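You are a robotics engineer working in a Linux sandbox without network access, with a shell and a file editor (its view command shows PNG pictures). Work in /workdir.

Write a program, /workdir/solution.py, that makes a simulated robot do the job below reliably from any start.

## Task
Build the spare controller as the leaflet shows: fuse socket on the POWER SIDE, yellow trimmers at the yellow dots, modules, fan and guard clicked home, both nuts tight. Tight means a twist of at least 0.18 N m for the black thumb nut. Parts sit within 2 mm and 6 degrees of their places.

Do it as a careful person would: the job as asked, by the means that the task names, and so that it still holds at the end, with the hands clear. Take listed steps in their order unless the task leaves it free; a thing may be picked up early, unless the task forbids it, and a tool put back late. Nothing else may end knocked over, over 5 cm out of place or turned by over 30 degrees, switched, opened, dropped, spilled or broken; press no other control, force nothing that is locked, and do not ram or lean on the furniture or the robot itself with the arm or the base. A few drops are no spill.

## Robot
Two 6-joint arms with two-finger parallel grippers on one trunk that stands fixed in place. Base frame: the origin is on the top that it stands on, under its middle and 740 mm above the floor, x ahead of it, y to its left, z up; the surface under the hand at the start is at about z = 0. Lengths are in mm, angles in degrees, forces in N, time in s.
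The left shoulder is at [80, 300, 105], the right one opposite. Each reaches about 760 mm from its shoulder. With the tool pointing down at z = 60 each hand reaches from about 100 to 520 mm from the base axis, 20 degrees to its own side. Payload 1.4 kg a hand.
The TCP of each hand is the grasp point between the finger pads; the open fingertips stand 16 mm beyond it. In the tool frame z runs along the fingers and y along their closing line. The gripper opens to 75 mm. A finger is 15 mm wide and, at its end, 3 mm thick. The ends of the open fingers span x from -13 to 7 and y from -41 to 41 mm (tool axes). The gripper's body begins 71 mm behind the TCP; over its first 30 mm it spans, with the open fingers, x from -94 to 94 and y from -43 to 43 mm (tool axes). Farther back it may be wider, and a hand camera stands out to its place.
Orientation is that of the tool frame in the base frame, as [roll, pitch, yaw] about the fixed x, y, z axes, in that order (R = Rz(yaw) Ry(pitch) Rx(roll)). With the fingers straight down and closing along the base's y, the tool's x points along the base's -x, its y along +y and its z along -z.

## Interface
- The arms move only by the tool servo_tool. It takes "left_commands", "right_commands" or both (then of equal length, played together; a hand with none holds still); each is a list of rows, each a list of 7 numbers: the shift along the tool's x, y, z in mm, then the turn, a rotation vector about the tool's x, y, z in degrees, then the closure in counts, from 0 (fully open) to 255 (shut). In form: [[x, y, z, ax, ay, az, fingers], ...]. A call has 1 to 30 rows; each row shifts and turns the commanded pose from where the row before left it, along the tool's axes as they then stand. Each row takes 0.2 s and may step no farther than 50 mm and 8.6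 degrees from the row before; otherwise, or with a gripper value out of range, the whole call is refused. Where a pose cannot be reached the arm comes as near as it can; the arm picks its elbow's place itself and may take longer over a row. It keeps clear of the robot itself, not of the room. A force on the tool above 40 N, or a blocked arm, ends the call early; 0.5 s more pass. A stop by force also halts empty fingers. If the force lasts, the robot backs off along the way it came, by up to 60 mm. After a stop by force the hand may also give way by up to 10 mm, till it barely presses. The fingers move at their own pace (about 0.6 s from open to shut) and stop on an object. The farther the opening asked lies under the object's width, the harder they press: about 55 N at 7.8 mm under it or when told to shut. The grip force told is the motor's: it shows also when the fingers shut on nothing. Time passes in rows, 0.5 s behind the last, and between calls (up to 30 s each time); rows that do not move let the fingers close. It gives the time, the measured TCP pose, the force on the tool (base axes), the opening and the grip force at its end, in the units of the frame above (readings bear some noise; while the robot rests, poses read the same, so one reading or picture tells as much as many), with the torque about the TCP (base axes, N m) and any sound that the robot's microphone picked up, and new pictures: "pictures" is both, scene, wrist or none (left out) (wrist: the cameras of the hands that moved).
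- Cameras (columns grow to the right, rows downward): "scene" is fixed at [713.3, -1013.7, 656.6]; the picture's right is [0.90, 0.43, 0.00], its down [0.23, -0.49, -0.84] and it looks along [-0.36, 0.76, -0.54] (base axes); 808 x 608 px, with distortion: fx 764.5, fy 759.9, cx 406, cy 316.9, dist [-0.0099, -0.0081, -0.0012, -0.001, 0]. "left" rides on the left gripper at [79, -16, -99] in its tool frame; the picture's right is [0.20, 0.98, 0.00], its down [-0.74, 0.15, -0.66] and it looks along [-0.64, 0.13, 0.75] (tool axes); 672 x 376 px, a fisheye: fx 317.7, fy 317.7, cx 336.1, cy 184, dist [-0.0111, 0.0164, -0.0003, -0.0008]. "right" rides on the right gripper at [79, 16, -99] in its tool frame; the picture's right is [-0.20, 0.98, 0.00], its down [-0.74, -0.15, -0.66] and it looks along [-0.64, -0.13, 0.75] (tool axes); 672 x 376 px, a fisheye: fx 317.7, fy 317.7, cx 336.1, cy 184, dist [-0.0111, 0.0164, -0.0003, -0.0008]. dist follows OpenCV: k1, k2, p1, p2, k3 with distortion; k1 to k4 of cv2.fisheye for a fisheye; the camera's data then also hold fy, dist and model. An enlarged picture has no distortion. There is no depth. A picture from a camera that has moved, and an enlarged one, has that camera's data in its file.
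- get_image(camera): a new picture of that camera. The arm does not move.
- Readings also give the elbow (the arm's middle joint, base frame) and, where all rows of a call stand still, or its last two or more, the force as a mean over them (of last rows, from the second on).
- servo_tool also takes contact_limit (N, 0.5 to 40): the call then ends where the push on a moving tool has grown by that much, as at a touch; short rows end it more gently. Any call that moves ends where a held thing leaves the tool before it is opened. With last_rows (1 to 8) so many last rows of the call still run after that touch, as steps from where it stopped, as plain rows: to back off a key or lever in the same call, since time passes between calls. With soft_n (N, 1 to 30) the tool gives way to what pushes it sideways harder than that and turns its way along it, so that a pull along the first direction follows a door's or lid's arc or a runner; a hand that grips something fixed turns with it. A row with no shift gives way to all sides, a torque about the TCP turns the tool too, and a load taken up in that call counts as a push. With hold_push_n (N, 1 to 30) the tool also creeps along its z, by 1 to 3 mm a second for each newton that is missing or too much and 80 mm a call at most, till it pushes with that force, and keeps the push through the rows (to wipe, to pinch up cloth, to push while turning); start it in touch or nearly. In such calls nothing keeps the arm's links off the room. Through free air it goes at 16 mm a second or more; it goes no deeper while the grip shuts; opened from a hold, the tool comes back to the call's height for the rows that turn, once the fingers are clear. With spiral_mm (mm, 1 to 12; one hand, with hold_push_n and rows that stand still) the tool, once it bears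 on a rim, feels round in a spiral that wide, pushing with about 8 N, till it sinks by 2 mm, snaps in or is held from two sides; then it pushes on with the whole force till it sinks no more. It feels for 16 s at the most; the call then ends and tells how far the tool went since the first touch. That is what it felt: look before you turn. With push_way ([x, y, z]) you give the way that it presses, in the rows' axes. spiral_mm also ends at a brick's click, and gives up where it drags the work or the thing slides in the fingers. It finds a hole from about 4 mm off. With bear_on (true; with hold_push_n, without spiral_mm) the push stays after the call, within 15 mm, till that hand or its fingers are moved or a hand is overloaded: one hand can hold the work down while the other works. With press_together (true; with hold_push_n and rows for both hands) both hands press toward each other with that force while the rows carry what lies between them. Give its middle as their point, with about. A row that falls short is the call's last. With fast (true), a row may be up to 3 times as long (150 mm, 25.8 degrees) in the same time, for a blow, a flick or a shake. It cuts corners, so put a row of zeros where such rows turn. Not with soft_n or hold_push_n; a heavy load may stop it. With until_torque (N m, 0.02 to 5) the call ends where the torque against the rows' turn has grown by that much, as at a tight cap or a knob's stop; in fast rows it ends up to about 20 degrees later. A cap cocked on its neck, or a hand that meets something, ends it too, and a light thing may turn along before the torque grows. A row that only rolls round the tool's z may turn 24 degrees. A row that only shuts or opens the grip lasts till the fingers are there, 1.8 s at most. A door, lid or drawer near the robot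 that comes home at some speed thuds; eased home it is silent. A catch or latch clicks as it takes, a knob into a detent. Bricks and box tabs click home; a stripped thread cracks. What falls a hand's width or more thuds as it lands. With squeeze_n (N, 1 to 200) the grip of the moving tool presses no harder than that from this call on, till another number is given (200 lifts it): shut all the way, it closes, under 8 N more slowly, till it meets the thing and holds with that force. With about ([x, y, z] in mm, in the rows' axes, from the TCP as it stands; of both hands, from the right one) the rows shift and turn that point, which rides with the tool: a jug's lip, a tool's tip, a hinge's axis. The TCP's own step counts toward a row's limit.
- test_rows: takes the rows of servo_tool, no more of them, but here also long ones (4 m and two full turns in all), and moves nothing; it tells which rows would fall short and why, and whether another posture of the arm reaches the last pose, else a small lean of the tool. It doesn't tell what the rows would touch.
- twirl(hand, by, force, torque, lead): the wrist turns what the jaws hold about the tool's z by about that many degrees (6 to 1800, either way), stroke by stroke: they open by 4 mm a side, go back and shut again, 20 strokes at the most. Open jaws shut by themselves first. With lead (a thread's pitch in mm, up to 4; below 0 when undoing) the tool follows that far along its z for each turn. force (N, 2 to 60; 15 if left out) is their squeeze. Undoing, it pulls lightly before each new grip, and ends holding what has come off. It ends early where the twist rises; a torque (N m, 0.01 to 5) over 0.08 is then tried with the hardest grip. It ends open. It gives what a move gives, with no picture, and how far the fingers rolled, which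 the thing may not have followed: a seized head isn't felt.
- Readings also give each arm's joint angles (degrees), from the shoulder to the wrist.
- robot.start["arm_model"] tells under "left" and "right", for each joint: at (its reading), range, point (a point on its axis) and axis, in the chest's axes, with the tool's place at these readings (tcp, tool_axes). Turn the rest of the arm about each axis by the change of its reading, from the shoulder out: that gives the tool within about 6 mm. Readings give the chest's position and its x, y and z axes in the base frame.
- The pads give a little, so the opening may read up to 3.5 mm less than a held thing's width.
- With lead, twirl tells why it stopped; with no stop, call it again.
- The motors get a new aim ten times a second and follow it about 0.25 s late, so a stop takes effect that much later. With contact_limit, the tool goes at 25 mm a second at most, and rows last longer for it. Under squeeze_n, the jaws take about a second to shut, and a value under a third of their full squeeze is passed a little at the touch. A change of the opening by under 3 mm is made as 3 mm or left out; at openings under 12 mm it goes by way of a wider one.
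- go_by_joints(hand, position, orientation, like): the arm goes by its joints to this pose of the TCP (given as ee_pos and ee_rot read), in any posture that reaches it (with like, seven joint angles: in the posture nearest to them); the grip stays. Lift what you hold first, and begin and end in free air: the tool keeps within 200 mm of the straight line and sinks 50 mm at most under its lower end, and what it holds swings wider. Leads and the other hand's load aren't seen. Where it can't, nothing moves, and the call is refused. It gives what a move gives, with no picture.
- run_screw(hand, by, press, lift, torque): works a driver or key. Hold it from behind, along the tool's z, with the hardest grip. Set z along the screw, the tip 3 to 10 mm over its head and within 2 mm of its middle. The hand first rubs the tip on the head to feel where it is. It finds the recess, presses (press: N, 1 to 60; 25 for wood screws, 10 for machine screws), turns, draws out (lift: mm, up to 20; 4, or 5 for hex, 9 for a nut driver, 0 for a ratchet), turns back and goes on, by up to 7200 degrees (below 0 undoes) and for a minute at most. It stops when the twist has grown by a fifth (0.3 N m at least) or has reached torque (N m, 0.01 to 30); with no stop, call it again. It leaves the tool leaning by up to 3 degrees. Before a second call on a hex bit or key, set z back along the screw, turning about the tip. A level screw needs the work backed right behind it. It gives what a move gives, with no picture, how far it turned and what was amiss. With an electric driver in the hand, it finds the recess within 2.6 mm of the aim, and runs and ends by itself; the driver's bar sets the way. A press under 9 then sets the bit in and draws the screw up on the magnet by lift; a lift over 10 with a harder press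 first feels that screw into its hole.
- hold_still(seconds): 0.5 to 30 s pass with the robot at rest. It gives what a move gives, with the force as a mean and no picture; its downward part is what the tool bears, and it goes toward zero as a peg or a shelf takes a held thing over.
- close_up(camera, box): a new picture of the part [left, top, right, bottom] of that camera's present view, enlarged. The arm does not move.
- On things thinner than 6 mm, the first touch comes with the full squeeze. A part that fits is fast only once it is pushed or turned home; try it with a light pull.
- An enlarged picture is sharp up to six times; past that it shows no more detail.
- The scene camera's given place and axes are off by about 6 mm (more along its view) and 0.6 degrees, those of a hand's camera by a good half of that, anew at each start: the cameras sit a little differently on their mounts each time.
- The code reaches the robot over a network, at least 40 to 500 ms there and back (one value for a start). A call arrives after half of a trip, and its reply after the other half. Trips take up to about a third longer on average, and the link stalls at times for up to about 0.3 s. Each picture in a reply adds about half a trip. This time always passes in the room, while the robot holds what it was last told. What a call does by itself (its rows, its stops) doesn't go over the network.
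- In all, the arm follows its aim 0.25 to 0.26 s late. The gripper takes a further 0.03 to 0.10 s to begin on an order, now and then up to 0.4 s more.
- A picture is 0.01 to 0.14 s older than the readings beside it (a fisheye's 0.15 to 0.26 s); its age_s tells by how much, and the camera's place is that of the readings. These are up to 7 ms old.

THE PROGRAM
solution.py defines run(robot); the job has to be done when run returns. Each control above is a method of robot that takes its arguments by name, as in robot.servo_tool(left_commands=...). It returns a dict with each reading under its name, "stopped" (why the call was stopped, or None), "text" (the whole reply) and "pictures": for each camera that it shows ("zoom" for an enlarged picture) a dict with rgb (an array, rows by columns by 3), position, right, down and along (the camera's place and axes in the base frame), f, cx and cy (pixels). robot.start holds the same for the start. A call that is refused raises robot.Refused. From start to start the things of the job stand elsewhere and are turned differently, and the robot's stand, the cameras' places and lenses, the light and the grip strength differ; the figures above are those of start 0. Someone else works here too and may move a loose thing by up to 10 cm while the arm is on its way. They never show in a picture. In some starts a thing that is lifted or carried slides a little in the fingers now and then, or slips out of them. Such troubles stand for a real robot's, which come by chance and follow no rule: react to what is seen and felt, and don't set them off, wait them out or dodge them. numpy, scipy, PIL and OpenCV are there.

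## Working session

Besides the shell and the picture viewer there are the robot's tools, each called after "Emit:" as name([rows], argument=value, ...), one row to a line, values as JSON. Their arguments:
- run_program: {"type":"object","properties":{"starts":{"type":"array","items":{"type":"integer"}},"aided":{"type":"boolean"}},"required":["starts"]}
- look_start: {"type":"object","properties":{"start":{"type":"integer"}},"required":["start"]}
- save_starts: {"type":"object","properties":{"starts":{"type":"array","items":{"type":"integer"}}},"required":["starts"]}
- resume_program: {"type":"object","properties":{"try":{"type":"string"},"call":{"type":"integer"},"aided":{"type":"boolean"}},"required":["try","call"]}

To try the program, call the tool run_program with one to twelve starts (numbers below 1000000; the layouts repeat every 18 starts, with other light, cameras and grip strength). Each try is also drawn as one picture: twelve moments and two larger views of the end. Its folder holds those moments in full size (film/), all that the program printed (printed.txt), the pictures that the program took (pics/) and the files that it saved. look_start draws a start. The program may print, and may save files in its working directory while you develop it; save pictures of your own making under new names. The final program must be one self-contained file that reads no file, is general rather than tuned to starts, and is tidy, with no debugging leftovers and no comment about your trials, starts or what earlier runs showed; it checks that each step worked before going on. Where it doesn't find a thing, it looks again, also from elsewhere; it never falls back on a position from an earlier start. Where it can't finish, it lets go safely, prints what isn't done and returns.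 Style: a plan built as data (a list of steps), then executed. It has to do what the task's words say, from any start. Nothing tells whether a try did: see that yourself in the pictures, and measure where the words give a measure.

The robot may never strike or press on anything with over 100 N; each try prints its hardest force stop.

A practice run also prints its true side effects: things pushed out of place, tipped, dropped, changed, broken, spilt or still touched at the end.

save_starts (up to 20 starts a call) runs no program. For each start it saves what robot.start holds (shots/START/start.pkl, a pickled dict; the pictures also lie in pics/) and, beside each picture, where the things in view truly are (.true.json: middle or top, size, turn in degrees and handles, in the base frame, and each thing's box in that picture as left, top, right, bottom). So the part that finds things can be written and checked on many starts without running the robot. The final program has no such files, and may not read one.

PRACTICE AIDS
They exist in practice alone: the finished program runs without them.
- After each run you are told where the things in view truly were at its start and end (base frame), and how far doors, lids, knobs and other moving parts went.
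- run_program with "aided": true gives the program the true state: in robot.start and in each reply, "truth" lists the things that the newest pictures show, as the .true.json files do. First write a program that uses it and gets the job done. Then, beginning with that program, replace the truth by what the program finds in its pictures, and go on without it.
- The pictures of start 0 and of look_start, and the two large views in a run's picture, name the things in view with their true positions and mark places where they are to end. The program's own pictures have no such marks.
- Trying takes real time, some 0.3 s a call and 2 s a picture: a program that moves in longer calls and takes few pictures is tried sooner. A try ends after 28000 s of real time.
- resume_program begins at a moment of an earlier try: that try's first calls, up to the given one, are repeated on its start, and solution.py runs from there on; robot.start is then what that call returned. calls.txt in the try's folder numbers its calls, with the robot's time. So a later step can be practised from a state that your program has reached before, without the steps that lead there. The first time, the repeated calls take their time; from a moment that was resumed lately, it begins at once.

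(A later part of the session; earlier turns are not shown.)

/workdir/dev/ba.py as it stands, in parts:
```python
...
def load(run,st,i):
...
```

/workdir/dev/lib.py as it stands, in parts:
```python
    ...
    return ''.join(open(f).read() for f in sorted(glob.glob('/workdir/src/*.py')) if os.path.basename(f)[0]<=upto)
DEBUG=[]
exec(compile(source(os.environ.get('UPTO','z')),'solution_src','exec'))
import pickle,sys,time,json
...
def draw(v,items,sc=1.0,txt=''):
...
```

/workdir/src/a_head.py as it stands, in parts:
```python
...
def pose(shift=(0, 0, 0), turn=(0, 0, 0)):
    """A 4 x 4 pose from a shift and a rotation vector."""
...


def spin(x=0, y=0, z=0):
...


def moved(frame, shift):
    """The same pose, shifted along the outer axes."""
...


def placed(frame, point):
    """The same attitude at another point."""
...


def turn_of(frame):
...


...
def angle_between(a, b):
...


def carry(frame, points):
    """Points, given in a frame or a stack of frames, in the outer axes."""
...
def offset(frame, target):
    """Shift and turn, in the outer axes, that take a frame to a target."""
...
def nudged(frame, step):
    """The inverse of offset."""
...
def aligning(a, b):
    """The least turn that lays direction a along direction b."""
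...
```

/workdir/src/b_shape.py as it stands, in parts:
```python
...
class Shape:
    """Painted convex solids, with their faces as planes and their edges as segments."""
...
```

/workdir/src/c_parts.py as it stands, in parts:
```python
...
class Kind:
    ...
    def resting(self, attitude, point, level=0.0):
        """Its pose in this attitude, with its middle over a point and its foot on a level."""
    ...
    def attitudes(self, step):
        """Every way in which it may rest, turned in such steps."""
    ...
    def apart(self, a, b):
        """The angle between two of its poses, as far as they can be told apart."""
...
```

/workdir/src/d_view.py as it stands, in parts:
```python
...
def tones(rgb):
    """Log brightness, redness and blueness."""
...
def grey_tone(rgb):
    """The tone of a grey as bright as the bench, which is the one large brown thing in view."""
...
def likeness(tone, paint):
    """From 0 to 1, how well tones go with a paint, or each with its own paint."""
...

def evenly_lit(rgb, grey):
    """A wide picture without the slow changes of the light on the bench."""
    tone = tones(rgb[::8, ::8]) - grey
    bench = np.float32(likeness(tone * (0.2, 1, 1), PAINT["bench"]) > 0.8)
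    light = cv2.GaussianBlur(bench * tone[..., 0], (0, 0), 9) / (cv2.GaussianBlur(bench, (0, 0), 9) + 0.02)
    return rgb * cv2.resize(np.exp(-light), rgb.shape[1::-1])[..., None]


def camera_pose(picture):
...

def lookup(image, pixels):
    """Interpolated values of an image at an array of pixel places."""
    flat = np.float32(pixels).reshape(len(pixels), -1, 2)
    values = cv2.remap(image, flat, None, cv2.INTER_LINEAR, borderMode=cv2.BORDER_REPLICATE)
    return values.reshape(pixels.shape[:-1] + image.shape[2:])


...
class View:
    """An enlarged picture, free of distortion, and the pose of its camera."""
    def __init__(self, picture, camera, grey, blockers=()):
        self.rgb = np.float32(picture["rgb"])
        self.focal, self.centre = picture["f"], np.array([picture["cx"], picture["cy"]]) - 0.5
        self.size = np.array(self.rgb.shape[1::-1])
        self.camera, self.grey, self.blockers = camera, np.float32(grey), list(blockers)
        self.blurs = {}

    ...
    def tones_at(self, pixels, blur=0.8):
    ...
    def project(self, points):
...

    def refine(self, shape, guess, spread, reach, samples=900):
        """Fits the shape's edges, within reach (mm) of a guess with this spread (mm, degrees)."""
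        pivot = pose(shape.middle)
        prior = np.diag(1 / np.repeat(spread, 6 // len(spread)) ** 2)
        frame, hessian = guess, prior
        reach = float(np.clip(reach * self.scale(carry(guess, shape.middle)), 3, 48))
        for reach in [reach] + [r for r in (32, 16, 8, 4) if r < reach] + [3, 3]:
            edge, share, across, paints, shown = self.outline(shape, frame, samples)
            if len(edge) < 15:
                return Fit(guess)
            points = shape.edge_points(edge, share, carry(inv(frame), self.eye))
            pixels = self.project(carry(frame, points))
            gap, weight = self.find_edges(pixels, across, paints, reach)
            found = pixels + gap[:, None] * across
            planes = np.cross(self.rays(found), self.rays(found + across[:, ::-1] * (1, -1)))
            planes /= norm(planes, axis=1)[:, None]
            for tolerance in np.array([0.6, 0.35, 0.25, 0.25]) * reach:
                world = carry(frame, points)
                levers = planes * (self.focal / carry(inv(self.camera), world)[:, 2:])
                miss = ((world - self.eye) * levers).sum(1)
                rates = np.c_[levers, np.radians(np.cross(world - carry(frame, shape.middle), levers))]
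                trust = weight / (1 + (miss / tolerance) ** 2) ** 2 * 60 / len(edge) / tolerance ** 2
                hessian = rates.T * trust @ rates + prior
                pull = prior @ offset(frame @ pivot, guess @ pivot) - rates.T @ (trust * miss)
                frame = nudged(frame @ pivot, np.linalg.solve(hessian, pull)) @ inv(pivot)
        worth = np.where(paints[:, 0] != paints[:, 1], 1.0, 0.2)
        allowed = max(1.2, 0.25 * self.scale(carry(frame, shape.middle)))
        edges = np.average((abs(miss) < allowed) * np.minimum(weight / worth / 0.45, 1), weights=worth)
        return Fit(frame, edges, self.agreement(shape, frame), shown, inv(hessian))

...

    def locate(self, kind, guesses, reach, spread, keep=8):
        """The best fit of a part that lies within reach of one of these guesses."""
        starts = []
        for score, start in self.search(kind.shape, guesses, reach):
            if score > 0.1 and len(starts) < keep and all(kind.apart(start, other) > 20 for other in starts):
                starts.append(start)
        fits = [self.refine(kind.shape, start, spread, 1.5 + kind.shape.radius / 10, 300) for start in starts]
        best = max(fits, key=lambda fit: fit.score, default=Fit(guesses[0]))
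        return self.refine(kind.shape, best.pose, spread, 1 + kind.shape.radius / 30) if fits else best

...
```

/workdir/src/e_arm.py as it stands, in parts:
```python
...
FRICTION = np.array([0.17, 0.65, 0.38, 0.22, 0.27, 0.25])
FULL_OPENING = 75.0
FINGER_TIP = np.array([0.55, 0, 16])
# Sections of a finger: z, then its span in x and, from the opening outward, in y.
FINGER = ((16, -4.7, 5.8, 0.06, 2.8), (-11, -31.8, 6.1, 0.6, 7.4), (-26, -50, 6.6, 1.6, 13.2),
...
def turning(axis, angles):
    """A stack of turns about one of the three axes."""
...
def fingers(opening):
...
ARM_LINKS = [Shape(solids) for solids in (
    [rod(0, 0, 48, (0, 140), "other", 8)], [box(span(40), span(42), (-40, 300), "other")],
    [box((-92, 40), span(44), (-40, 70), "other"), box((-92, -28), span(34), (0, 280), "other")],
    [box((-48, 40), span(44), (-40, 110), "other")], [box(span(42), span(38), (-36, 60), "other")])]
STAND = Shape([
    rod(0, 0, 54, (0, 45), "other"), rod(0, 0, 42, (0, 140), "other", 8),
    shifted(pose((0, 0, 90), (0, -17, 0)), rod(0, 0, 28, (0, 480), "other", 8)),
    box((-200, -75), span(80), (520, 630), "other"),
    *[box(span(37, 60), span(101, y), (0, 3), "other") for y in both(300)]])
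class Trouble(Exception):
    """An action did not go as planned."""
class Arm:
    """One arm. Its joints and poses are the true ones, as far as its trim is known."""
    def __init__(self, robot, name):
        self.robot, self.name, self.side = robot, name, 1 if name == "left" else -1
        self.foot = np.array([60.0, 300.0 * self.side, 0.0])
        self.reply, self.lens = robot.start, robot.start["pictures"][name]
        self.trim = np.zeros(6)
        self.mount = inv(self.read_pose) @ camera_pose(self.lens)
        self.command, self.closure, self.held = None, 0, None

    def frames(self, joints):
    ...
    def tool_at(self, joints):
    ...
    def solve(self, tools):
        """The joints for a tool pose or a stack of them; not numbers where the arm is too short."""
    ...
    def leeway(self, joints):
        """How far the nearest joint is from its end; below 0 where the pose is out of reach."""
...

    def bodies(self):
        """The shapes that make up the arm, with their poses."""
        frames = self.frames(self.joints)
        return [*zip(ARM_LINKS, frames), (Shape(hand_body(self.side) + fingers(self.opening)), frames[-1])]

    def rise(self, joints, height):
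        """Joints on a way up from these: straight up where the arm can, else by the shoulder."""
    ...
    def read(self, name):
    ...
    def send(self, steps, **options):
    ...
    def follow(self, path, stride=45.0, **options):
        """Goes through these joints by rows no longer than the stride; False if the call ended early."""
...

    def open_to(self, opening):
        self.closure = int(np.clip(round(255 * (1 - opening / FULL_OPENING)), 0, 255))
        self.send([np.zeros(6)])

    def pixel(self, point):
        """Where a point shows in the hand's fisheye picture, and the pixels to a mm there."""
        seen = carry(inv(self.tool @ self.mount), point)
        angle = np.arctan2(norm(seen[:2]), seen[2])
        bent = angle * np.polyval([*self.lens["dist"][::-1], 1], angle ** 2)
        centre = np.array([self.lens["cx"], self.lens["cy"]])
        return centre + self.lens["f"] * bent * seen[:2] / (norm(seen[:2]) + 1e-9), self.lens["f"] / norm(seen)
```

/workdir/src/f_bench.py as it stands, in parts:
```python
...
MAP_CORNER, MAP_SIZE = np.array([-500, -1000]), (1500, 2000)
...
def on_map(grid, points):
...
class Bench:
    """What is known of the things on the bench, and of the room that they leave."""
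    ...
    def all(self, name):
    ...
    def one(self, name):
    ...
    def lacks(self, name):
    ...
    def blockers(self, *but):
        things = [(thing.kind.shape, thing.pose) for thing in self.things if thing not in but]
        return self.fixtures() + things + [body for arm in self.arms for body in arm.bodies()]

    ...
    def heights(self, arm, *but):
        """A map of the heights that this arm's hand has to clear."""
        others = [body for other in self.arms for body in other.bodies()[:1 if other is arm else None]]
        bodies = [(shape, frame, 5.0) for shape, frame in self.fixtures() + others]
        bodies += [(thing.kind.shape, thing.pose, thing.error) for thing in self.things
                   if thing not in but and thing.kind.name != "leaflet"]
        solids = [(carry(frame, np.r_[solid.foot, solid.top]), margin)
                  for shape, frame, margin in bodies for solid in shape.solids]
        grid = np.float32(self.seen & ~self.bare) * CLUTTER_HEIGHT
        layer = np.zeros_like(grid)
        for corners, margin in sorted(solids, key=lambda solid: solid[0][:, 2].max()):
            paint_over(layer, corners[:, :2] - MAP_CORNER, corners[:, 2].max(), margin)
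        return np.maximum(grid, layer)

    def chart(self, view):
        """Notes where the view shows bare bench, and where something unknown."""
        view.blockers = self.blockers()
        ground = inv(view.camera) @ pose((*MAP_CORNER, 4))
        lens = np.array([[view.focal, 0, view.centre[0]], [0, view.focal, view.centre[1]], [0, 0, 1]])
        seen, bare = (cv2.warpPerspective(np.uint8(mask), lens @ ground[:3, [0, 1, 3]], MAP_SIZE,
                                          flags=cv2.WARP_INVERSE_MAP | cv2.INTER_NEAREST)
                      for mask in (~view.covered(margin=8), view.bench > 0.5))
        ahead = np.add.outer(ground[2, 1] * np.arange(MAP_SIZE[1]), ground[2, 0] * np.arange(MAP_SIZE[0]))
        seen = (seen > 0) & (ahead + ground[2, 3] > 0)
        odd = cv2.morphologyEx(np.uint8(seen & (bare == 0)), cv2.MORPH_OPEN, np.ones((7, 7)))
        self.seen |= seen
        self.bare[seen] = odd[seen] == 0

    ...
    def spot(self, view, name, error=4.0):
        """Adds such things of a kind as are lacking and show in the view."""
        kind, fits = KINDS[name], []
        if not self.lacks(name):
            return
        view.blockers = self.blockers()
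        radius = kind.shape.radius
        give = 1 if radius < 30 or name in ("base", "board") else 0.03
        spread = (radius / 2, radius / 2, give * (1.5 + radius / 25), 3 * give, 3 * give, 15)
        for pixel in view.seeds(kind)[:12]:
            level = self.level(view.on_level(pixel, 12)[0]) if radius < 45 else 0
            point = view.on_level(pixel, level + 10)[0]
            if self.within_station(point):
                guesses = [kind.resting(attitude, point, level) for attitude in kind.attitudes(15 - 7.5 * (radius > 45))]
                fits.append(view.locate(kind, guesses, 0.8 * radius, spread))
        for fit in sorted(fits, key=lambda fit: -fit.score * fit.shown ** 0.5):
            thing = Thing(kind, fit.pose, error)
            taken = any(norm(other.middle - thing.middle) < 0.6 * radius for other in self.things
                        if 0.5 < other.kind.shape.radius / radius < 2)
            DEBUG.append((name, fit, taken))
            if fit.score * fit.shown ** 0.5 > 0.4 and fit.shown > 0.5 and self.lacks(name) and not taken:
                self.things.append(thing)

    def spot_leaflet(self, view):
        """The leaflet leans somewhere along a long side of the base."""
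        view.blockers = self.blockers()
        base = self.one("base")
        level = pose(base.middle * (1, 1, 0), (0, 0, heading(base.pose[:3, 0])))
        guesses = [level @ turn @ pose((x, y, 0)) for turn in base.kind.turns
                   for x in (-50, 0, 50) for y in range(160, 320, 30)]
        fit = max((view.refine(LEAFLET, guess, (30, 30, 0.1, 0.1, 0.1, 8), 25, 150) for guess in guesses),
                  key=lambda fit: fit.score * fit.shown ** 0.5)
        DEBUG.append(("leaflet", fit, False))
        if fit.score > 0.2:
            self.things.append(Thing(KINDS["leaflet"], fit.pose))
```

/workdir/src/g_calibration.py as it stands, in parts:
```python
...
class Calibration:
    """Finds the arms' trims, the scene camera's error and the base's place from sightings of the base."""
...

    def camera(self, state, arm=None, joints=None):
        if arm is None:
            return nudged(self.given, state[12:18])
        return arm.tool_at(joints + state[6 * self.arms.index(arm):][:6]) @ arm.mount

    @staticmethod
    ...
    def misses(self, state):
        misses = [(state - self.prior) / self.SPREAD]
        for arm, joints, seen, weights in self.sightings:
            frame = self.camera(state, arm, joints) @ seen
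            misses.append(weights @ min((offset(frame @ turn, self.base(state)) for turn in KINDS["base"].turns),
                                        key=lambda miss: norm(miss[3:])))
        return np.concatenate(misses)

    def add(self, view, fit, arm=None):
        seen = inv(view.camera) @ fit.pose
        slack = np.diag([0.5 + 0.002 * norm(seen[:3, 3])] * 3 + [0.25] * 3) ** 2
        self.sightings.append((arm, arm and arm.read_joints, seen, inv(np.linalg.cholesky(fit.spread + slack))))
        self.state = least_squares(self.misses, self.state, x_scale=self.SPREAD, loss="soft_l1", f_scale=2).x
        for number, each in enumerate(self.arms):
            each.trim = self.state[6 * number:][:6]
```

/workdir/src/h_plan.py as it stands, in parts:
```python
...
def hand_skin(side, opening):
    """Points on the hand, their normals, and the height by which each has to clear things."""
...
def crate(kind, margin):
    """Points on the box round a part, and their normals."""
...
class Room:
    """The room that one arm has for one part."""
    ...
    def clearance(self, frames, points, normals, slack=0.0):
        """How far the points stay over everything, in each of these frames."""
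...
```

```bash
cd /workdir; python3 - <<'E'
s=open('src/e_arm.py').read()
s=s.replace('''FULL_OPENING = 75.0
''','''FULL_OPENING = 75.0
FOLDED, PARKED = np.array([0, -20, 60, 85, 0, 0.0]), np.array([135, 0, 55, 85, 0, 0.0])
''')
s=s.replace('''        self.mount = inv(self.read_pose) @ camera_pose(self.lens)
        self.command, self.closure, self.held = None, 0, None
''','''        self.mount = self.given_mount = inv(self.read_pose) @ camera_pose(self.lens)
        self.grey = grey_tone(self.lens["rgb"])
        self.parked = PARKED * (self.side, 1, 1, 1, 1, 1)
        self.command, self.closure, self.calibrated = None, 0, False
        self.held, self.hold = None, None       # the thing in the hand, and its pose in the tool frame
''')
s=s.replace('''    def bodies(self):
        """The shapes that make up the arm, with their poses."""
        frames = self.frames(self.joints)
''','''    def bodies(self, joints):
        """The shapes that make up the arm, with their poses."""
        frames = self.frames(joints)
''')
s=s.replace('''    def open_to(self, opening):
        self.closure = int(np.clip(round(255 * (1 - opening / FULL_OPENING)), 0, 255))
        self.send([np.zeros(6)])
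''','''    def open_to(self, opening, now=True):
        self.closure = int(np.clip(round(255 * (1 - opening / FULL_OPENING)), 0, 255))
        if now:
            self.send([np.zeros(6)])
''')
a=s.index("    def pixel(self, point):")
s=s[:a]+'''    def view(self, point, radius):
        """An enlarged picture from the hand's camera of what lies within a radius of a point."""
        seen = carry(inv(self.tool @ self.mount), point)
        angle = np.arctan2(norm(seen[:2]), seen[2])
        bent = angle * np.polyval([*self.lens["dist"][::-1], 1], angle ** 2)
        middle = (self.lens["cx"], self.lens["cy"]) + self.lens["f"] * bent * seen[:2] / (norm(seen[:2]) + 1e-9)
        size = np.array(self.lens["rgb"].shape[1::-1])
        half = int(np.clip(self.lens["f"] * np.arctan(radius / norm(seen)), 45, size[1] / 2))
        middle = np.clip(middle, half, size - half).astype(int)
        self.reply = self.robot.close_up(camera=self.name, box=np.r_[middle - half, middle + half].tolist())
        picture = self.reply["pictures"]["zoom"]
        camera = self.tool @ self.mount @ inv(self.read_pose @ self.given_mount) @ camera_pose(picture)
        return View(picture, camera, exposed(picture["rgb"], self.grey))

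    def find_mount(self):
        """Corrects the place of the hand's camera by where it sees the fingertips."""
        view, tool = self.view(self.tool[:3, 3], 60), self.tool
        view.size[1] = min(view.size[1], view.project(carry(tool, [(6, 45, -30), (6, -45, -30)]))[:, 1].min())
        shape = Shape(fingers(self.opening))
        starts = [tool @ pose(shift) for shift in np.r_[np.zeros((1, 3)), 4 * np.eye(3), -4 * np.eye(3)]]
        first = max((view.refine(shape, start, (4, 0.3), 5, 300) for start in starts), key=lambda fit: fit.score)
        fit = view.refine(shape, placed(tool, first.pose[:3, 3]), (2.5, 0.3), 1.5)
        DEV("mount", view, [(shape, fit)], offset(np.eye(4), inv(tool) @ fit.pose))
        if fit.score > 0.4:
            self.mount = inv(fit.pose) @ tool @ self.mount
        return fit.score > 0.4
'''
open('src/e_arm.py','w').write(s)

s=open('src/d_view.py').read()
s=s.replace('''def evenly_lit(rgb, grey):
    """A wide picture without the slow changes of the light on the bench."""
    tone = tones(rgb[::8, ::8]) - grey
    bench = np.float32(likeness(tone * (0.2, 1, 1), PAINT["bench"]) > 0.8)
''','''def bench_light(rgb, grey):
    """For every eighth pixel: its brightness over the grey's, and whether it has the bench's hue."""
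    tone = tones(rgb[::8, ::8]) - grey
    return tone[..., 0], likeness(tone * (0.2, 1, 1), PAINT["bench"]) > 0.8


def exposed(rgb, grey):
    """A camera's grey at the exposure of this picture, as far as the bench in it tells."""
    light, bench = bench_light(rgb, grey)
    return grey + (np.median(light[bench]) if bench.mean() > 0.1 else 0, 0, 0)


def evenly_lit(rgb, grey):
    """A wide picture without the slow changes of the light on the bench."""
    light, bench = np.float32(bench_light(rgb, grey))
''').replace("cv2.GaussianBlur(bench * tone[..., 0], (0, 0), 9)","cv2.GaussianBlur(bench * light, (0, 0), 9)")
s=s.replace('''def lookup(image''','''def lens_matrix(picture, zoom=1.0):
    focal, cx, cy = (picture[name] * zoom for name in ("f", "cx", "cy"))
    return np.array([[focal, 0, cx - 0.5], [0, focal, cy - 0.5], [0, 0, 1]])


def scene_picture(robot, zoom=2.5):
    """The scene camera's whole view, pieced together from enlarged tiles."""
    scene = robot.get_image(camera="scene")["pictures"]["scene"]
    size = np.array(scene["rgb"].shape[1::-1])
    tile, whole = (size * 0.36).astype(int), np.zeros((*(size[::-1] * zoom).astype(int), 3), np.uint8)
    for corner in itertools.product(*np.linspace(0, size - tile, 3).astype(int).T):
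        part = robot.close_up(camera="scene", box=np.r_[corner, corner + tile].tolist())["pictures"]["zoom"]
        gain = np.median(scene["rgb"][corner[1]:, corner[0]:][:tile[1], :tile[0]]) / np.median(part["rgb"])
        turn = (inv(camera_pose(scene)) @ camera_pose(part))[:3, :3]
        cv2.warpPerspective(cv2.convertScaleAbs(part["rgb"], alpha=gain),
                            lens_matrix(scene, zoom) @ turn @ inv(lens_matrix(part)), whole.shape[1::-1],
                            whole, cv2.INTER_LINEAR, cv2.BORDER_TRANSPARENT)
    grey = grey_tone(scene["rgb"])
    picture = {name: scene[name] * zoom for name in ("f", "cx", "cy")}
    return View(dict(picture, rgb=evenly_lit(whole, grey)), camera_pose(scene), grey)


def lookup(image''')
s=s.replace("def scene_picture(","def scene_view(")
s=s.replace('''        self.focal, self.centre = picture["f"], np.array([picture["cx"], picture["cy"]]) - 0.5
''','''        self.lens = lens_matrix(picture)
        self.focal, self.centre = self.lens[0, 0], self.lens[:2, 2]
''')
s=s.replace("def refine(self, shape, guess, spread, reach, samples=900):","def refine(self, shape, guess, spread, reach, samples=900, axes=np.eye(4)):")
s=s.replace("        prior = np.diag(1 / np.repeat(spread, 6 // len(spread)) ** 2)\n","        axes = np.kron(np.eye(2), axes[:3, :3])\n        prior = axes / np.repeat(spread, 6 // len(spread)) ** 2 @ axes.T\n")
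open('src/d_view.py','w').write(s)

s=open('src/f_bench.py').read()
s=s.replace("for body in arm.bodies()]","for body in arm.bodies(arm.joints)]").replace("other.bodies()[:1","other.bodies(other.parked)[:1")
s=s.replace("        lens = np.array([[view.focal, 0, view.centre[0]], [0, view.focal, view.centre[1]], [0, 0, 1]])\n","").replace("lens @ ground[:3","view.lens @ ground[:3")
s=s.replace("            DEBUG.append((name, fit, taken))\n","").replace('        DEBUG.append(("leaflet", fit, False))\n','')
s=s.replace("                self.things.append(thing)\n","                self.things.append(thing)\n                DEV(\"spot \" + name, view, [(kind.shape, fit)], quiet=True)\n")
open('src/f_bench.py','w').write(s)

s=open('src/g_calibration.py').read()
s=s.replace('''    def camera(self, state, arm=None, joints=None):
        if arm is None:
            return nudged(self.given, state[12:18])
        return arm.tool_at(joints + state[6 * self.arms.index(arm):][:6]) @ arm.mount
''','''    def observer(self, state, arm=None, joints=None):
        """The pose of an arm's tool or else of the scene camera."""
        if arm is None:
            return nudged(self.given, state[12:18])
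        return arm.tool_at(joints + state[6 * self.arms.index(arm):][:6])
''').replace("self.camera(state, arm, joints) @ seen","self.observer(state, arm, joints) @ seen").replace("seen = inv(view.camera) @ fit.pose","seen = inv(arm.tool if arm else view.camera) @ fit.pose").replace("0.002 * norm(seen[:3, 3])","0.002 * norm(fit.pose[:3, 3] - view.eye)")
s=s.replace("            each.trim = self.state[6 * number:][:6]\n","            each.trim = self.state[6 * number:][:6]\n")
open('src/g_calibration.py','w').write(s)
E
cat > src/i_move.py <<'E'


# ---------------------------------------------------------------- moving about

HOVER = 40


class Mover:
    """Takes the arms from place to place, one at a time."""

    def __init__(self, robot):
        self.robot, self.random = robot, np.random.default_rng(0)
        self.arms = [Arm(robot, name) for name in ("left", "right")]
        self.bench = Bench(self.arms)

    def go(self, arm, path, **options):
        if not arm.follow(path, **options):
            raise Trouble(f"the {arm.name} arm was stopped: {arm.reply['stopped'] or 'out of reach'}")

    def swing(self, arm, joints):
        """Goes to high joints by way of the folded posture, which clears everything on the bench."""
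        turn = np.eye(6)[0]
        start = arm.rise(arm.joints, 60)[-1] - 15 * np.eye(6)[1] if arm.tool[2, 3] < 250 else arm.joints
        self.go(arm, [start, FOLDED + start * turn, FOLDED + joints * turn, joints])

    def park(self, arm, joints=None):
        joints = arm.parked if joints is None else joints
        if abs(arm.joints - joints).max() > 8:
            self.swing(arm, joints)

    def headway(self, room, start, end):
        """The least height by which the hand and its load clear things between these joints."""
        arm = room.arm
        tools = arm.tool_at(np.linspace(start, end, 2 + int(abs(end - start).max() / 2)))
        opening = max(arm.opening, FULL_OPENING * (1 - arm.closure / 255))
        least = room.clearance(tools, *hand_skin(arm.side, round(opening))).min()
        return min(least, room.clearance(tools @ arm.hold, *crate(arm.held.kind, 0)).min()) if arm.held else least

    def travel(self, arm, joints):
        """Goes to these joints over everything, and as low as that allows."""
        self.park(self.arms[arm is self.arms[0]])
        heights = np.maximum(self.bench.heights(arm, arm.held), 10)
        room = Room(arm, cv2.dilate(heights, np.ones((25, 25))))
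        if arm.tool[2, 3] > 250 and abs(arm.joints[0] - joints[0]) > 60:
            self.swing(arm, FOLDED + joints * np.eye(6)[0])
        ups, downs = arm.rise(arm.joints, 240), arm.rise(joints, 240)
        for up, down in sorted(itertools.product((0, 2, 4, 7, 11, 16, 22, 30), repeat=2), key=sum):
            if max(up, down) <= 2 * min(up, down) + 11 and self.headway(room, ups[up], downs[down]) > 14:
                return self.go(arm, ups[1:up + 1][::-3][::-1] + downs[down:0:-3] + [joints])
        self.swing(arm, downs[-1])
        self.go(arm, downs[::-3])

    def vantage(self, arm, point, distance, liking=None):
        """Joints from which the hand's camera looks down on a point, or None."""
        count = 1500
        tools = (turning(2, self.random.uniform(0, 360, count)) @ turning(1, self.random.uniform(110, 180, count))
                 @ turning(2, self.random.uniform(0, 360, count)))
        rays = tools[:, :3, :3] @ carry(placed(arm.mount, (0, 0, 0)), (0, -0.22, 0.975))
        distances = distance * (1 + 1.5 * self.random.uniform(0, 1, count) ** 3)
        tools[:, :3, 3] = point - rays * distances[:, None] - tools[:, :3, :3] @ arm.mount[:3, 3]
        joints = arm.solve(tools)
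        costs = 4 * (1 + rays[:, 2]) + 2 * distances / distance
        costs += norm(joints - arm.joints, axis=1) / 150 if liking is None else liking(joints)
        able = np.flatnonzero((arm.leeway(joints) > 6) & (rays[:, 2] < -0.55))
        room = Room(arm, cv2.dilate(self.bench.heights(arm), np.ones((15, 15))))
        for i in able[np.argsort(costs[able])]:
            eye = point - rays[i] * distances[i]
            sight = np.linspace(eye, point - 40 * rays[i], 60)
            if self.headway(room, joints[i], joints[i]) > 20 and (on_map(room.heights, sight) < sight[:, 2] + 45).all():
                return joints[i]
        return None
E
cat > src/j_look.py <<'E'


# ---------------------------------------------------------------- looking

SPOTTING_ORDER = ("hood", "tray", "board", "rail", "fuse", "terminal block", "driver", "radio", "fan", "guard", "nut")
GOOD_FIT = 0.42


class Looker(Mover):
    """Keeps the knowledge of the bench up to date."""

    def lacking(self):
        return [name for name in SPOTTING_ORDER if KINDS[name].pinches and self.bench.lacks(name)]

    def spot_all(self, view, error):
        for name in SPOTTING_ORDER:
            self.bench.spot(view, name, error)
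        self.bench.chart(view)

    def get_bearings(self):
        """Finds the base, the leaflet and all parts, and makes the cameras agree."""
        for turn in (135, 100, 60):
            for arm in self.arms:
                self.park(arm, np.r_[turn * arm.side, (PARKED if turn > 120 else FOLDED)[1:]])
            view = scene_view(self.robot)
            self.bench.spot(view, "hood")
            self.bench.spot(view, "base")
            if self.bench.all("base"):
                break
        else:
            raise Trouble("the base is not to be seen")
        base = self.bench.one("base")
        self.bench.things = [base]
        self.calibration = Calibration(self.arms, view.camera, base.pose)
        self.calibration.add(view, view.refine(BASE, base.pose, (5, 5), 2))
        self.lettering, scene = 0.0, (view, view.blockers[:])
        self.adopt_calibration(view)
        self.bench.spot_leaflet(view)
        if self.bench.lacks("leaflet"):
            raise Trouble("the leaflet is not to be seen")
        self.spot_all(view, 10)
        self.calibrate(min(self.arms, key=lambda arm: norm(arm.foot - base.middle)))
        self.shift_things(view)
        if abs(self.lettering) < 0.1:
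            raise Trouble("the words POWER SIDE are not to be read")
        base.pose = base.pose @ spin(z=180 * (self.lettering < 0))
        self.search()

    def adopt_calibration(self, view):
        view.camera = self.calibration.observer(self.calibration.state)
        base = self.bench.one("base")
        base.pose = nearest(base.kind, self.calibration.base(self.calibration.state), base.pose)

    def shift_things(self, view):
        """Moves what the scene camera saw to where the calibrated camera puts it."""
        old = view.camera
        self.adopt_calibration(view)
        change = view.camera @ inv(old)
        for thing in self.bench.things[1:]:
            if thing.error > 5 or thing.kind.name == "leaflet":
                middle = carry(change, thing.middle)
                middle = view.eye + (middle - view.eye) * (thing.middle[2] - view.eye[2]) / (middle[2] - view.eye[2])
                turned = spin(z=turn_of(change)[2]) @ thing.pose
                thing.pose, thing.error = moved(turned, middle - carry(turned, thing.kind.shape.middle)), 4
        self.bench.one("base").error = 1.5

    def calibrate(self, arm):
        """Looks at the base from several sides."""
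        base, sightings = self.bench.one("base"), 0
        for roll, pitch in ((0, 170), (70, 150), (-70, 150), (0, 125), (40, 170), (-40, 135), (0, 150)):
            def liking(joints):
                return (abs(joints[:, 5] - roll) + abs(joints[:, 1:4].sum(1) - pitch)) / 30
            joints = self.vantage(arm, base.middle * (1, 1, 0), 280, liking)
            if joints is None:
                continue
            arm.open_to(30, now=False)
            self.travel(arm, joints)
            if not sightings and not arm.find_mount():
                continue
            view = arm.view(base.middle, 135 if sightings else 190)
            view.blockers = self.bench.blockers(base) if sightings else arm.bodies(arm.joints)[-1:]
            guesses = [base.pose @ spin(z=yaw) for yaw in ((0,) if sightings else range(-8, 9, 2))]
            fit = view.locate(base.kind, guesses, 25 if sightings else 70, (20, 6), apart=1)
            DEV("calibrate", view, [(BASE, fit)], offset(fit.pose, base.pose))
            if fit.score > GOOD_FIT:
                self.lettering += lettering(view, fit.pose)
                self.calibration.add(view, fit, arm)
                base.pose = nearest(base.kind, self.calibration.base(self.calibration.state), base.pose)
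                sightings += 1
                DEV("trim", None, [], np.r_[arm.trim, self.lettering])
            if sightings == 4:
                break
        arm.calibrated = sightings > 1
        if not arm.calibrated:
            raise Trouble(f"the {arm.name} hand's camera does not find the base")

    def look_from_above(self, point, radius):
        """A view of a place by the nearest hand that can get one, and that arm."""
        for arm in sorted(self.arms, key=lambda arm: norm(arm.foot - point) - 200 * arm.calibrated):
            if not arm.calibrated:
                self.calibrate(arm)
            joints = self.vantage(arm, point, 120 + 1.8 * radius)
            if joints is not None:
                self.travel(arm, joints)
                return arm.view(point, radius), arm
        return None, None

    def search(self, near=None):
        """Looks for the lacking parts with the hands' cameras, first where the least is known."""
        base = self.bench.one("base")
        doubt = cv2.blur(np.float32(~self.bench.bare & (self.bench.heights(self.arms[0]) < 30)), (151, 151))
        grid = carry(base.pose, [(x, y, 0) for x in range(-480, 481, 160) for y in range(-320, 321, 160)])
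        grid = [point for point in grid if on_map(doubt, point) > 0]
        grid.sort(key=lambda point: norm(point - base.middle) / 1000 - min(on_map(doubt, point), 0.2))
        for point in ([] if near is None else [near]) + grid:
            if not self.lacking():
                return
            view, _ = self.look_from_above(point * (1, 1, 0), 135)
            if view:
                self.spot_all(view, 3)
                DEV("search", view, [], point)
        if self.lacking():
            raise Trouble(f"nowhere to be found: {', '.join(self.lacking())}")

    def find_again(self, thing):
        """Forgets a thing that is not where it was, and looks for it."""
        self.bench.things.remove(thing)
        view, _ = self.look_from_above(thing.middle * (1, 1, 0), 150)
        if view:
            self.spot_all(view, 3)
        if self.lacking():
            for arm in self.arms:
                self.park(arm)
            view = scene_view(self.robot)
            self.adopt_calibration(view)
            self.spot_all(view, 4)
            self.search()

    def update(self, view, thing, reach):
        """Fits a loose thing anew, however it lies by now; False if it is not there."""
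        kind, view.blockers = thing.kind, self.bench.blockers(thing)
        spread = (10, 10, 1.5 + (thing.error > 2), 8, 8, 15)
        fit = view.locate(kind, [thing.pose], reach, spread)
        if thing.error > 2 or fit.score < 0.6:
            level = self.bench.level(thing.middle, thing) if kind.shape.radius < 45 else thing.foot
            guesses = [kind.resting(attitude, thing.middle, level) for attitude in kind.attitudes(12)]
            fit = max(fit, view.locate(kind, guesses, reach, spread, keep=10), key=lambda fit: fit.score)
        if fit.score > GOOD_FIT:
            flat = settled(kind, fit.pose)
            if flat is not None:
                level = view.refine(kind.shape, flat, (5, 5, 1.5, 0.3, 0.3, 5), 1)
                fit = level if level.score > fit.score - 0.08 else fit
            DEV("update " + kind.name, view, [(kind.shape, fit)], offset(thing.pose, nearest(kind, fit.pose, thing.pose)))
            thing.pose, thing.error = nearest(kind, fit.pose, thing.pose), 1.2
        else:
            DEV("LOST " + kind.name, view, [(kind.shape, fit)])
        return fit.score > GOOD_FIT

    def inspect(self, thing):
        """Takes a close look at a loose thing; False if it had to be searched for."""
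        view, _ = self.look_from_above(thing.middle, 1.15 * thing.kind.shape.radius + 22)
        if view is None or not self.update(view, thing, 20):
            self.find_again(thing)
            return False
        self.bench.chart(view)
        return True


def nearest(kind, frame, reference):
    """Of the poses in which a part looks the same, the one nearest to a reference."""
    return min((frame @ turn for turn in kind.turns), key=lambda each: norm(turn_of(inv(reference) @ each)))


def settled(kind, frame):
    """The pose in which a part would rest level, if it nearly does."""
    for rest, turn in itertools.product(kind.rests, kind.turns):
        up = (frame @ turn)[:3, :3] @ rest[2, :3]
        if angle_between(up, UP) < (5 if kind.shape.radius < 45 else 1.2):
            middle = carry(frame, kind.shape.middle)
            return pose(middle) @ aligning(up, UP) @ pose(-middle) @ frame
    return None


def lettering(view, base_pose):
    """How much more print the base's floor shows on its -y side than on its +y side."""
    def print_on(side):
        strip = np.stack(np.meshgrid(np.linspace(-36, 36, 144), side * np.linspace(19, 27, 16), [3]), -1)[:, :, 0]
        light = view.tones_at(view.project(carry(base_pose, strip)))[..., 0]
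        return np.median(light.reshape(16, 9, 16).std((0, 2)))
    return print_on(-1) - print_on(1)
E
python3 - <<'E'
s=open('/workdir/src/d_view.py').read()
s=s.replace("def locate(self, kind, guesses, reach, spread, keep=8):","def locate(self, kind, guesses, reach, spread, keep=8, apart=20):").replace("kind.apart(start, other) > 20","kind.apart(start, other) > apart")
open('/workdir/src/d_view.py','w').write(s)
s=open('/workdir/dev/lib.py').read()
s=s.replace("DEBUG=[]\n",'''COUNT=[0]; LOG=[]
def DEV(tag,view=None,fits=(),data=None,quiet=False):
    txt=tag+' '+' '.join(f'{f.edges:.2f}x{f.paints:.2f}/{f.shown:.2f}' for s,f in fits)
    n=COUNT[0]
    if view is not None and not quiet and os.path.basename(os.getcwd())!='workdir':
        os.makedirs('v',exist_ok=True)
        cv2.imwrite(f'v/{n:04d}_{tag.replace(" ","_")}.jpg',draw(view,[(s,f.pose,c) for (s,f),c in zip(fits,[(0,255,255),(0,0,255),(255,0,255)])],1,f'{n} '+txt),[1,88])
        pickle.dump(dict(n=n,tag=tag,lens=view.lens,camera=view.camera,grey=view.grey,fits=[(NAMEOF.get(id(s)),f.pose) for s,f in fits],blockers=[(NAMEOF.get(id(s),s.solids),p) for s,p in view.blockers if s is not BACKDROP and s is not STAND and s not in ARM_LINKS],jpg=cv2.imencode('.jpg',np.uint8(view.rgb.clip(0,255)),[1,96])[1]),open(f'v/{n:04d}.pkl','wb'))
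    line=f'{n} {txt} '+('' if data is None else data if isinstance(data,str) else np.array2string(np.asarray(data,float),precision=1 if np.abs(data).max()>20 else 2,separator=' '))
    if os.path.basename(os.getcwd())!='workdir': open('log.txt','a').write(line+'\\n')
    elif not quiet: print(line)
''')
s+='''
NAMEOF={id(k.shape):n for n,k in KINDS.items()}
def load_view(run,n):
    d=pickle.load(open(f'{run}/v/{n:04d}.pkl','rb')); K=d['lens']
    v=View(dict(rgb=cv2.imdecode(d['jpg'],1),f=K[0,0],cx=K[0,2]+.5,cy=K[1,2]+.5),d['camera'],d['grey'])
    v.blockers=[(KINDS[s].shape if isinstance(s,str) else Shape(s),p) for s,p in d['blockers']]
    return v,d['fits']
class Counted:
    """counts the calls, and logs what was heard"""
    def __init__(s,robot): s.robot=robot; s.start=robot.start; s.Refused=robot.Refused
    def __getattr__(s,name):
        f=getattr(s.robot,name)
        def call(**k):
            r=f(**k); COUNT[0]+=1
            open('replies.txt','a').write(f'--- {COUNT[0]} {name} { {a:(b if not a.endswith("commands") else len(b)) for a,b in k.items()} }\\n{r["text"]}\\n')
            return r
        return call
def checkpoint(job,tag):
    r=job.robot; job.robot=None
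    for a in job.arms: a.robot=None; a.reply={k:v for k,v in a.reply.items() if k!='pictures'}
    b=job.bench; seen,bare=b.seen,b.bare; b.seen,b.bare=np.packbits(seen),np.packbits(bare)
    class P(pickle.Pickler):
        def persistent_id(s,o): return o.name if isinstance(o,Kind) else None
    os.makedirs('c',exist_ok=True); P(open(f'c/{COUNT[0]}.pkl','wb')).dump(job)
    b.seen,b.bare=seen,bare; job.robot=r
    for a in job.arms: a.robot=r
    DEV('CHECKPOINT '+tag)
def restore(run,n,robot=None):
    class U(pickle.Unpickler):
        def persistent_load(s,p): return KINDS[p]
    job=U(open(f'/workdir/runs/{run}/c/{n}.pkl','rb')).load(); b=job.bench; COUNT[0]=n
    b.seen,b.bare=[np.unpackbits(x).reshape(MAP_SIZE[::-1])>0 for x in(b.seen,b.bare)]; job.robot=robot
    for a in job.arms: a.robot=robot
    return job
'''
open('/workdir/dev/lib.py','w').write(s)
E
cat > solution.py <<'E'
import sys; sys.path.insert(0,'/workdir/dev')
from lib import *
def run(robot):
    t0=time.time(); job=Looker(Counted(robot))
    job.get_bearings(); checkpoint(job,'bearings'); print(time.time()-t0)
    for t in list(job.bench.things):
        if t.kind.pinches: job.inspect(t)
    checkpoint(job,'inspected'); print(time.time()-t0)
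    for t in job.bench.things: DEV(t.kind.name,data=np.r_[t.middle,t.foot])
E
python3 -c "import sys; sys.path.insert(0,'dev'); import lib"
```

```text
(no output)
```

Emit:
run_program(starts=[11])

```text
start 11: the program crashed; ended at 40 s after 17 calls; force stops 0; side effects: none; picture: runs/012_start11/film.png
truly, at the start (base frame, mm): circuit board middle [138.0, 111.0, 10.0], turned 88.0 degrees; blue hood middle [385.0, 349.0, 23.0], turned -83.0 degrees; motor driver middle [463.0, -218.0, 8.0], turned -82.0 degrees; motor driver middle [234.0, -72.0, 8.0], turned 163.0 degrees; motor driver middle [149.0, -6.0, 8.0], turned -174.0 degrees; motor driver middle [460.0, -285.0, 8.0], turned 175.0 degrees; motor driver middle [103.0, -56.0, 8.0], turned -154.0 degrees; red fuse middle [361.0, -64.0, 4.0], turned 137.0 degrees; terminal block middle [475.0, -39.0, 7.0], turned -132.0 degrees; radio module middle [155.0, -110.0, 8.0], turned 161.0 degrees; black fan middle [436.0, -109.0, 10.0], turned 170.0 degrees; white fan guard middle [382.0, -337.0, 5.0], turned 111.0 degrees; black thumb nut middle [418.0, 102.0, 8.0], turned -90.0 degrees; black thumb nut middle [451.0, 23.0, 8.0], turned 155.0 degrees; t-shaped letter middle [345.0, -455.0, 9.0], turned 175.0 degrees; l-shaped letter middle [260.0, -455.0, 9.0], turned 80.0 degrees
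truly, at the end (base frame, mm): circuit board middle [138.0, 111.0, 10.0], turned 88.0 degrees; blue hood middle [385.0, 349.0, 23.0], turned -83.0 degrees; motor driver middle [463.0, -218.0, 8.0], turned -82.0 degrees; motor driver middle [234.0, -72.0, 8.0], turned 163.0 degrees; motor driver middle [149.0, -6.0, 8.0], turned -174.0 degrees; motor driver middle [460.0, -285.0, 8.0], turned 175.0 degrees; motor driver middle [103.0, -56.0, 8.0], turned -154.0 degrees; red fuse middle [361.0, -64.0, 4.0], turned 137.0 degrees; terminal block middle [475.0, -39.0, 7.0], turned -132.0 degrees; radio module middle [155.0, -110.0, 8.0], turned 161.0 degrees; black fan middle [436.0, -109.0, 10.0], turned 170.0 degrees; white fan guard middle [382.0, -337.0, 5.0], turned 111.0 degrees; black thumb nut middle [418.0, 102.0, 8.0], turned -90.0 degrees; black thumb nut middle [451.0, 23.0, 8.0], turned 155.0 degrees; leaflet middle [614.0, 50.0, 133.0], turned -90.0 degrees
Traceback (most recent call last):
  File "solution.py", line 5, in run
    job.get_bearings(); checkpoint(job,'bearings'); print(time.time()-t0)
    ~~~~~~~~~~~~~~~~^^
  File "solution_src", line 1362, in get_bearings
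  File "solution_src", line 1398, in calibrate
  File "solution_src", line 917, in find_mount
  File "solution_src", line 912, in view
  File "solution_src", line 843, in tool
  File "solution_src", line 839, in joints
  File "solution_src", line 835, in read_joints
  File "solution_src", line 829, in read_pose
  File "solution_src", line 825, in read
KeyError: 'left_ee_pos'
```

```bash
cd /workdir; python3 - <<'E'
s=open('src/e_arm.py').read()
s=s.replace('''        self.reply = self.robot.close_up(camera=self.name, box=np.r_[middle - half, middle + half].tolist())
        picture = self.reply["pictures"]["zoom"]
''','''        frame = np.r_[middle - half, middle + half].tolist()
        picture = self.robot.close_up(camera=self.name, box=frame)["pictures"]["zoom"]
''')
open('src/e_arm.py','w').write(s)
E
wc -l src/*; cat runs/012_start11/log.txt; tail -22 runs/012_start11/replies.txt | cut -c1-400
```

```text
   78 src/a_head.py
  147 src/b_shape.py
  139 src/c_parts.py
  333 src/d_view.py
  229 src/e_arm.py
  124 src/f_bench.py
   38 src/g_calibration.py
  161 src/h_plan.py
   71 src/i_move.py
  190 src/j_look.py
 1510 total
14 spot hood 0.83x0.84/1.00 
14 spot base 0.80x0.99/1.00 
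14 spot hood 0.91x0.84/1.00 
14 spot tray 0.85x0.96/1.00 
14 spot board 0.77x0.84/1.00 
14 spot rail 0.98x0.96/1.00 
14 spot rail 0.96x0.96/1.00 
14 spot fuse 0.83x0.96/1.00 
14 spot terminal block 0.84x0.75/1.00 
14 spot driver 0.94x0.90/1.00 
14 spot driver 0.92x0.90/1.00 
14 spot driver 0.92x0.88/1.00 
14 spot driver 0.91x0.87/1.00 
14 spot driver 0.93x0.84/1.00 
14 spot radio 0.98x0.88/1.00 
14 spot fan 0.97x0.92/1.00 
14 spot guard 0.89x1.00/1.00 
14 spot nut 0.82x0.84/1.00 
14 spot nut 0.79x0.82/1.00 
time_s: 40.0
left_ee_pos: [223.3, 91.0, 133.8]
left_ee_rot: [173.1, 9.1, 121.9]
left_ft_force: [-1.0, 0.7, -0.4]
left_moment: [-0.01, 0.01, 0.0]
left_gripper_width: 30.2
left_finger_force: 0.1
left_joint angles: [56.4, -0.7, 0.0, 102.6, 68.7, 96.6, -1.7]
left_elbow: [68.8, 286.1, 368.8]
right_ee_pos: [-158.2, -514.3, 344.9]
right_ee_rot: [179.8, 40.1, 44.8]
right_ft_force: [0.6, 0.2, -0.3]
right_moment: [-0.02, 0.02, 0.0]
right_gripper_width: 75.0
right_finger_force: 0.0
right_joint angles: [-135.7, -0.7, 0.0, 56.3, 84.3, 89.5, -0.4]
right_elbow: [48.0, -312.0, 369.0]
left joints allow a turn about the tool's z of: [120.0, -120.0]
chest position: [-0.1, 0.0, 105.1]
chest axes: [[1.0, 0.0, 0.0], [0.0, 1.0, 0.0], [0.0, 0.0, 1.0]]
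--- 17 close_up {'camera': 'left', 'box': [196, 35, 474, 313]}
2.07 times; it has an f, cx and cy of its own
```

Emit:
run_program(starts=[11])

```text
start 11: the program ran to its end; ended at 153 s after 67 calls; force stops 0; side effects: none; picture: runs/013_start11/film.png
truly, at the start (base frame, mm): circuit board middle [138.0, 111.0, 10.0], turned 88.0 degrees; blue hood middle [385.0, 349.0, 23.0], turned -83.0 degrees; motor driver middle [463.0, -218.0, 8.0], turned -82.0 degrees; motor driver middle [234.0, -72.0, 8.0], turned 163.0 degrees; motor driver middle [149.0, -6.0, 8.0], turned -174.0 degrees; motor driver middle [460.0, -285.0, 8.0], turned 175.0 degrees; motor driver middle [103.0, -56.0, 8.0], turned -154.0 degrees; red fuse middle [361.0, -64.0, 4.0], turned 137.0 degrees; terminal block middle [475.0, -39.0, 7.0], turned -132.0 degrees; radio module middle [155.0, -110.0, 8.0], turned 161.0 degrees; black fan middle [436.0, -109.0, 10.0], turned 170.0 degrees; white fan guard middle [382.0, -337.0, 5.0], turned 111.0 degrees; black thumb nut middle [418.0, 102.0, 8.0], turned -90.0 degrees; black thumb nut middle [451.0, 23.0, 8.0], turned 155.0 degrees; t-shaped letter middle [345.0, -455.0, 9.0], turned 175.0 degrees; l-shaped letter middle [260.0, -455.0, 9.0], turned 80.0 degrees
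truly, at the end (base frame, mm): circuit board middle [138.0, 111.0, 10.0], turned 88.0 degrees; blue hood middle [385.0, 349.0, 23.0], turned -83.0 degrees; motor driver middle [463.0, -218.0, 8.0], turned -82.0 degrees; motor driver middle [234.0, -72.0, 8.0], turned 163.0 degrees; motor driver middle [149.0, -6.0, 8.0], turned -174.0 degrees; motor driver middle [460.0, -285.0, 8.0], turned 175.0 degrees; motor driver middle [103.0, -56.0, 8.0], turned -154.0 degrees; red fuse middle [361.0, -64.0, 4.0], turned 137.0 degrees; terminal block middle [475.0, -39.0, 7.0], turned -132.0 degrees; radio module middle [155.0, -110.0, 8.0], turned 161.0 degrees; black fan middle [436.0, -109.0, 10.0], turned 170.0 degrees; white fan guard middle [382.0, -337.0, 5.0], turned 111.0 degrees; black thumb nut middle [418.0, 102.0, 8.0], turned -90.0 degrees; black thumb nut middle [451.0, 23.0, 8.0], turned 155.0 degrees; leaflet middle [614.0, 50.0, 133.0], turned -90.0 degrees
56.673739433288574
145.12343978881836
```

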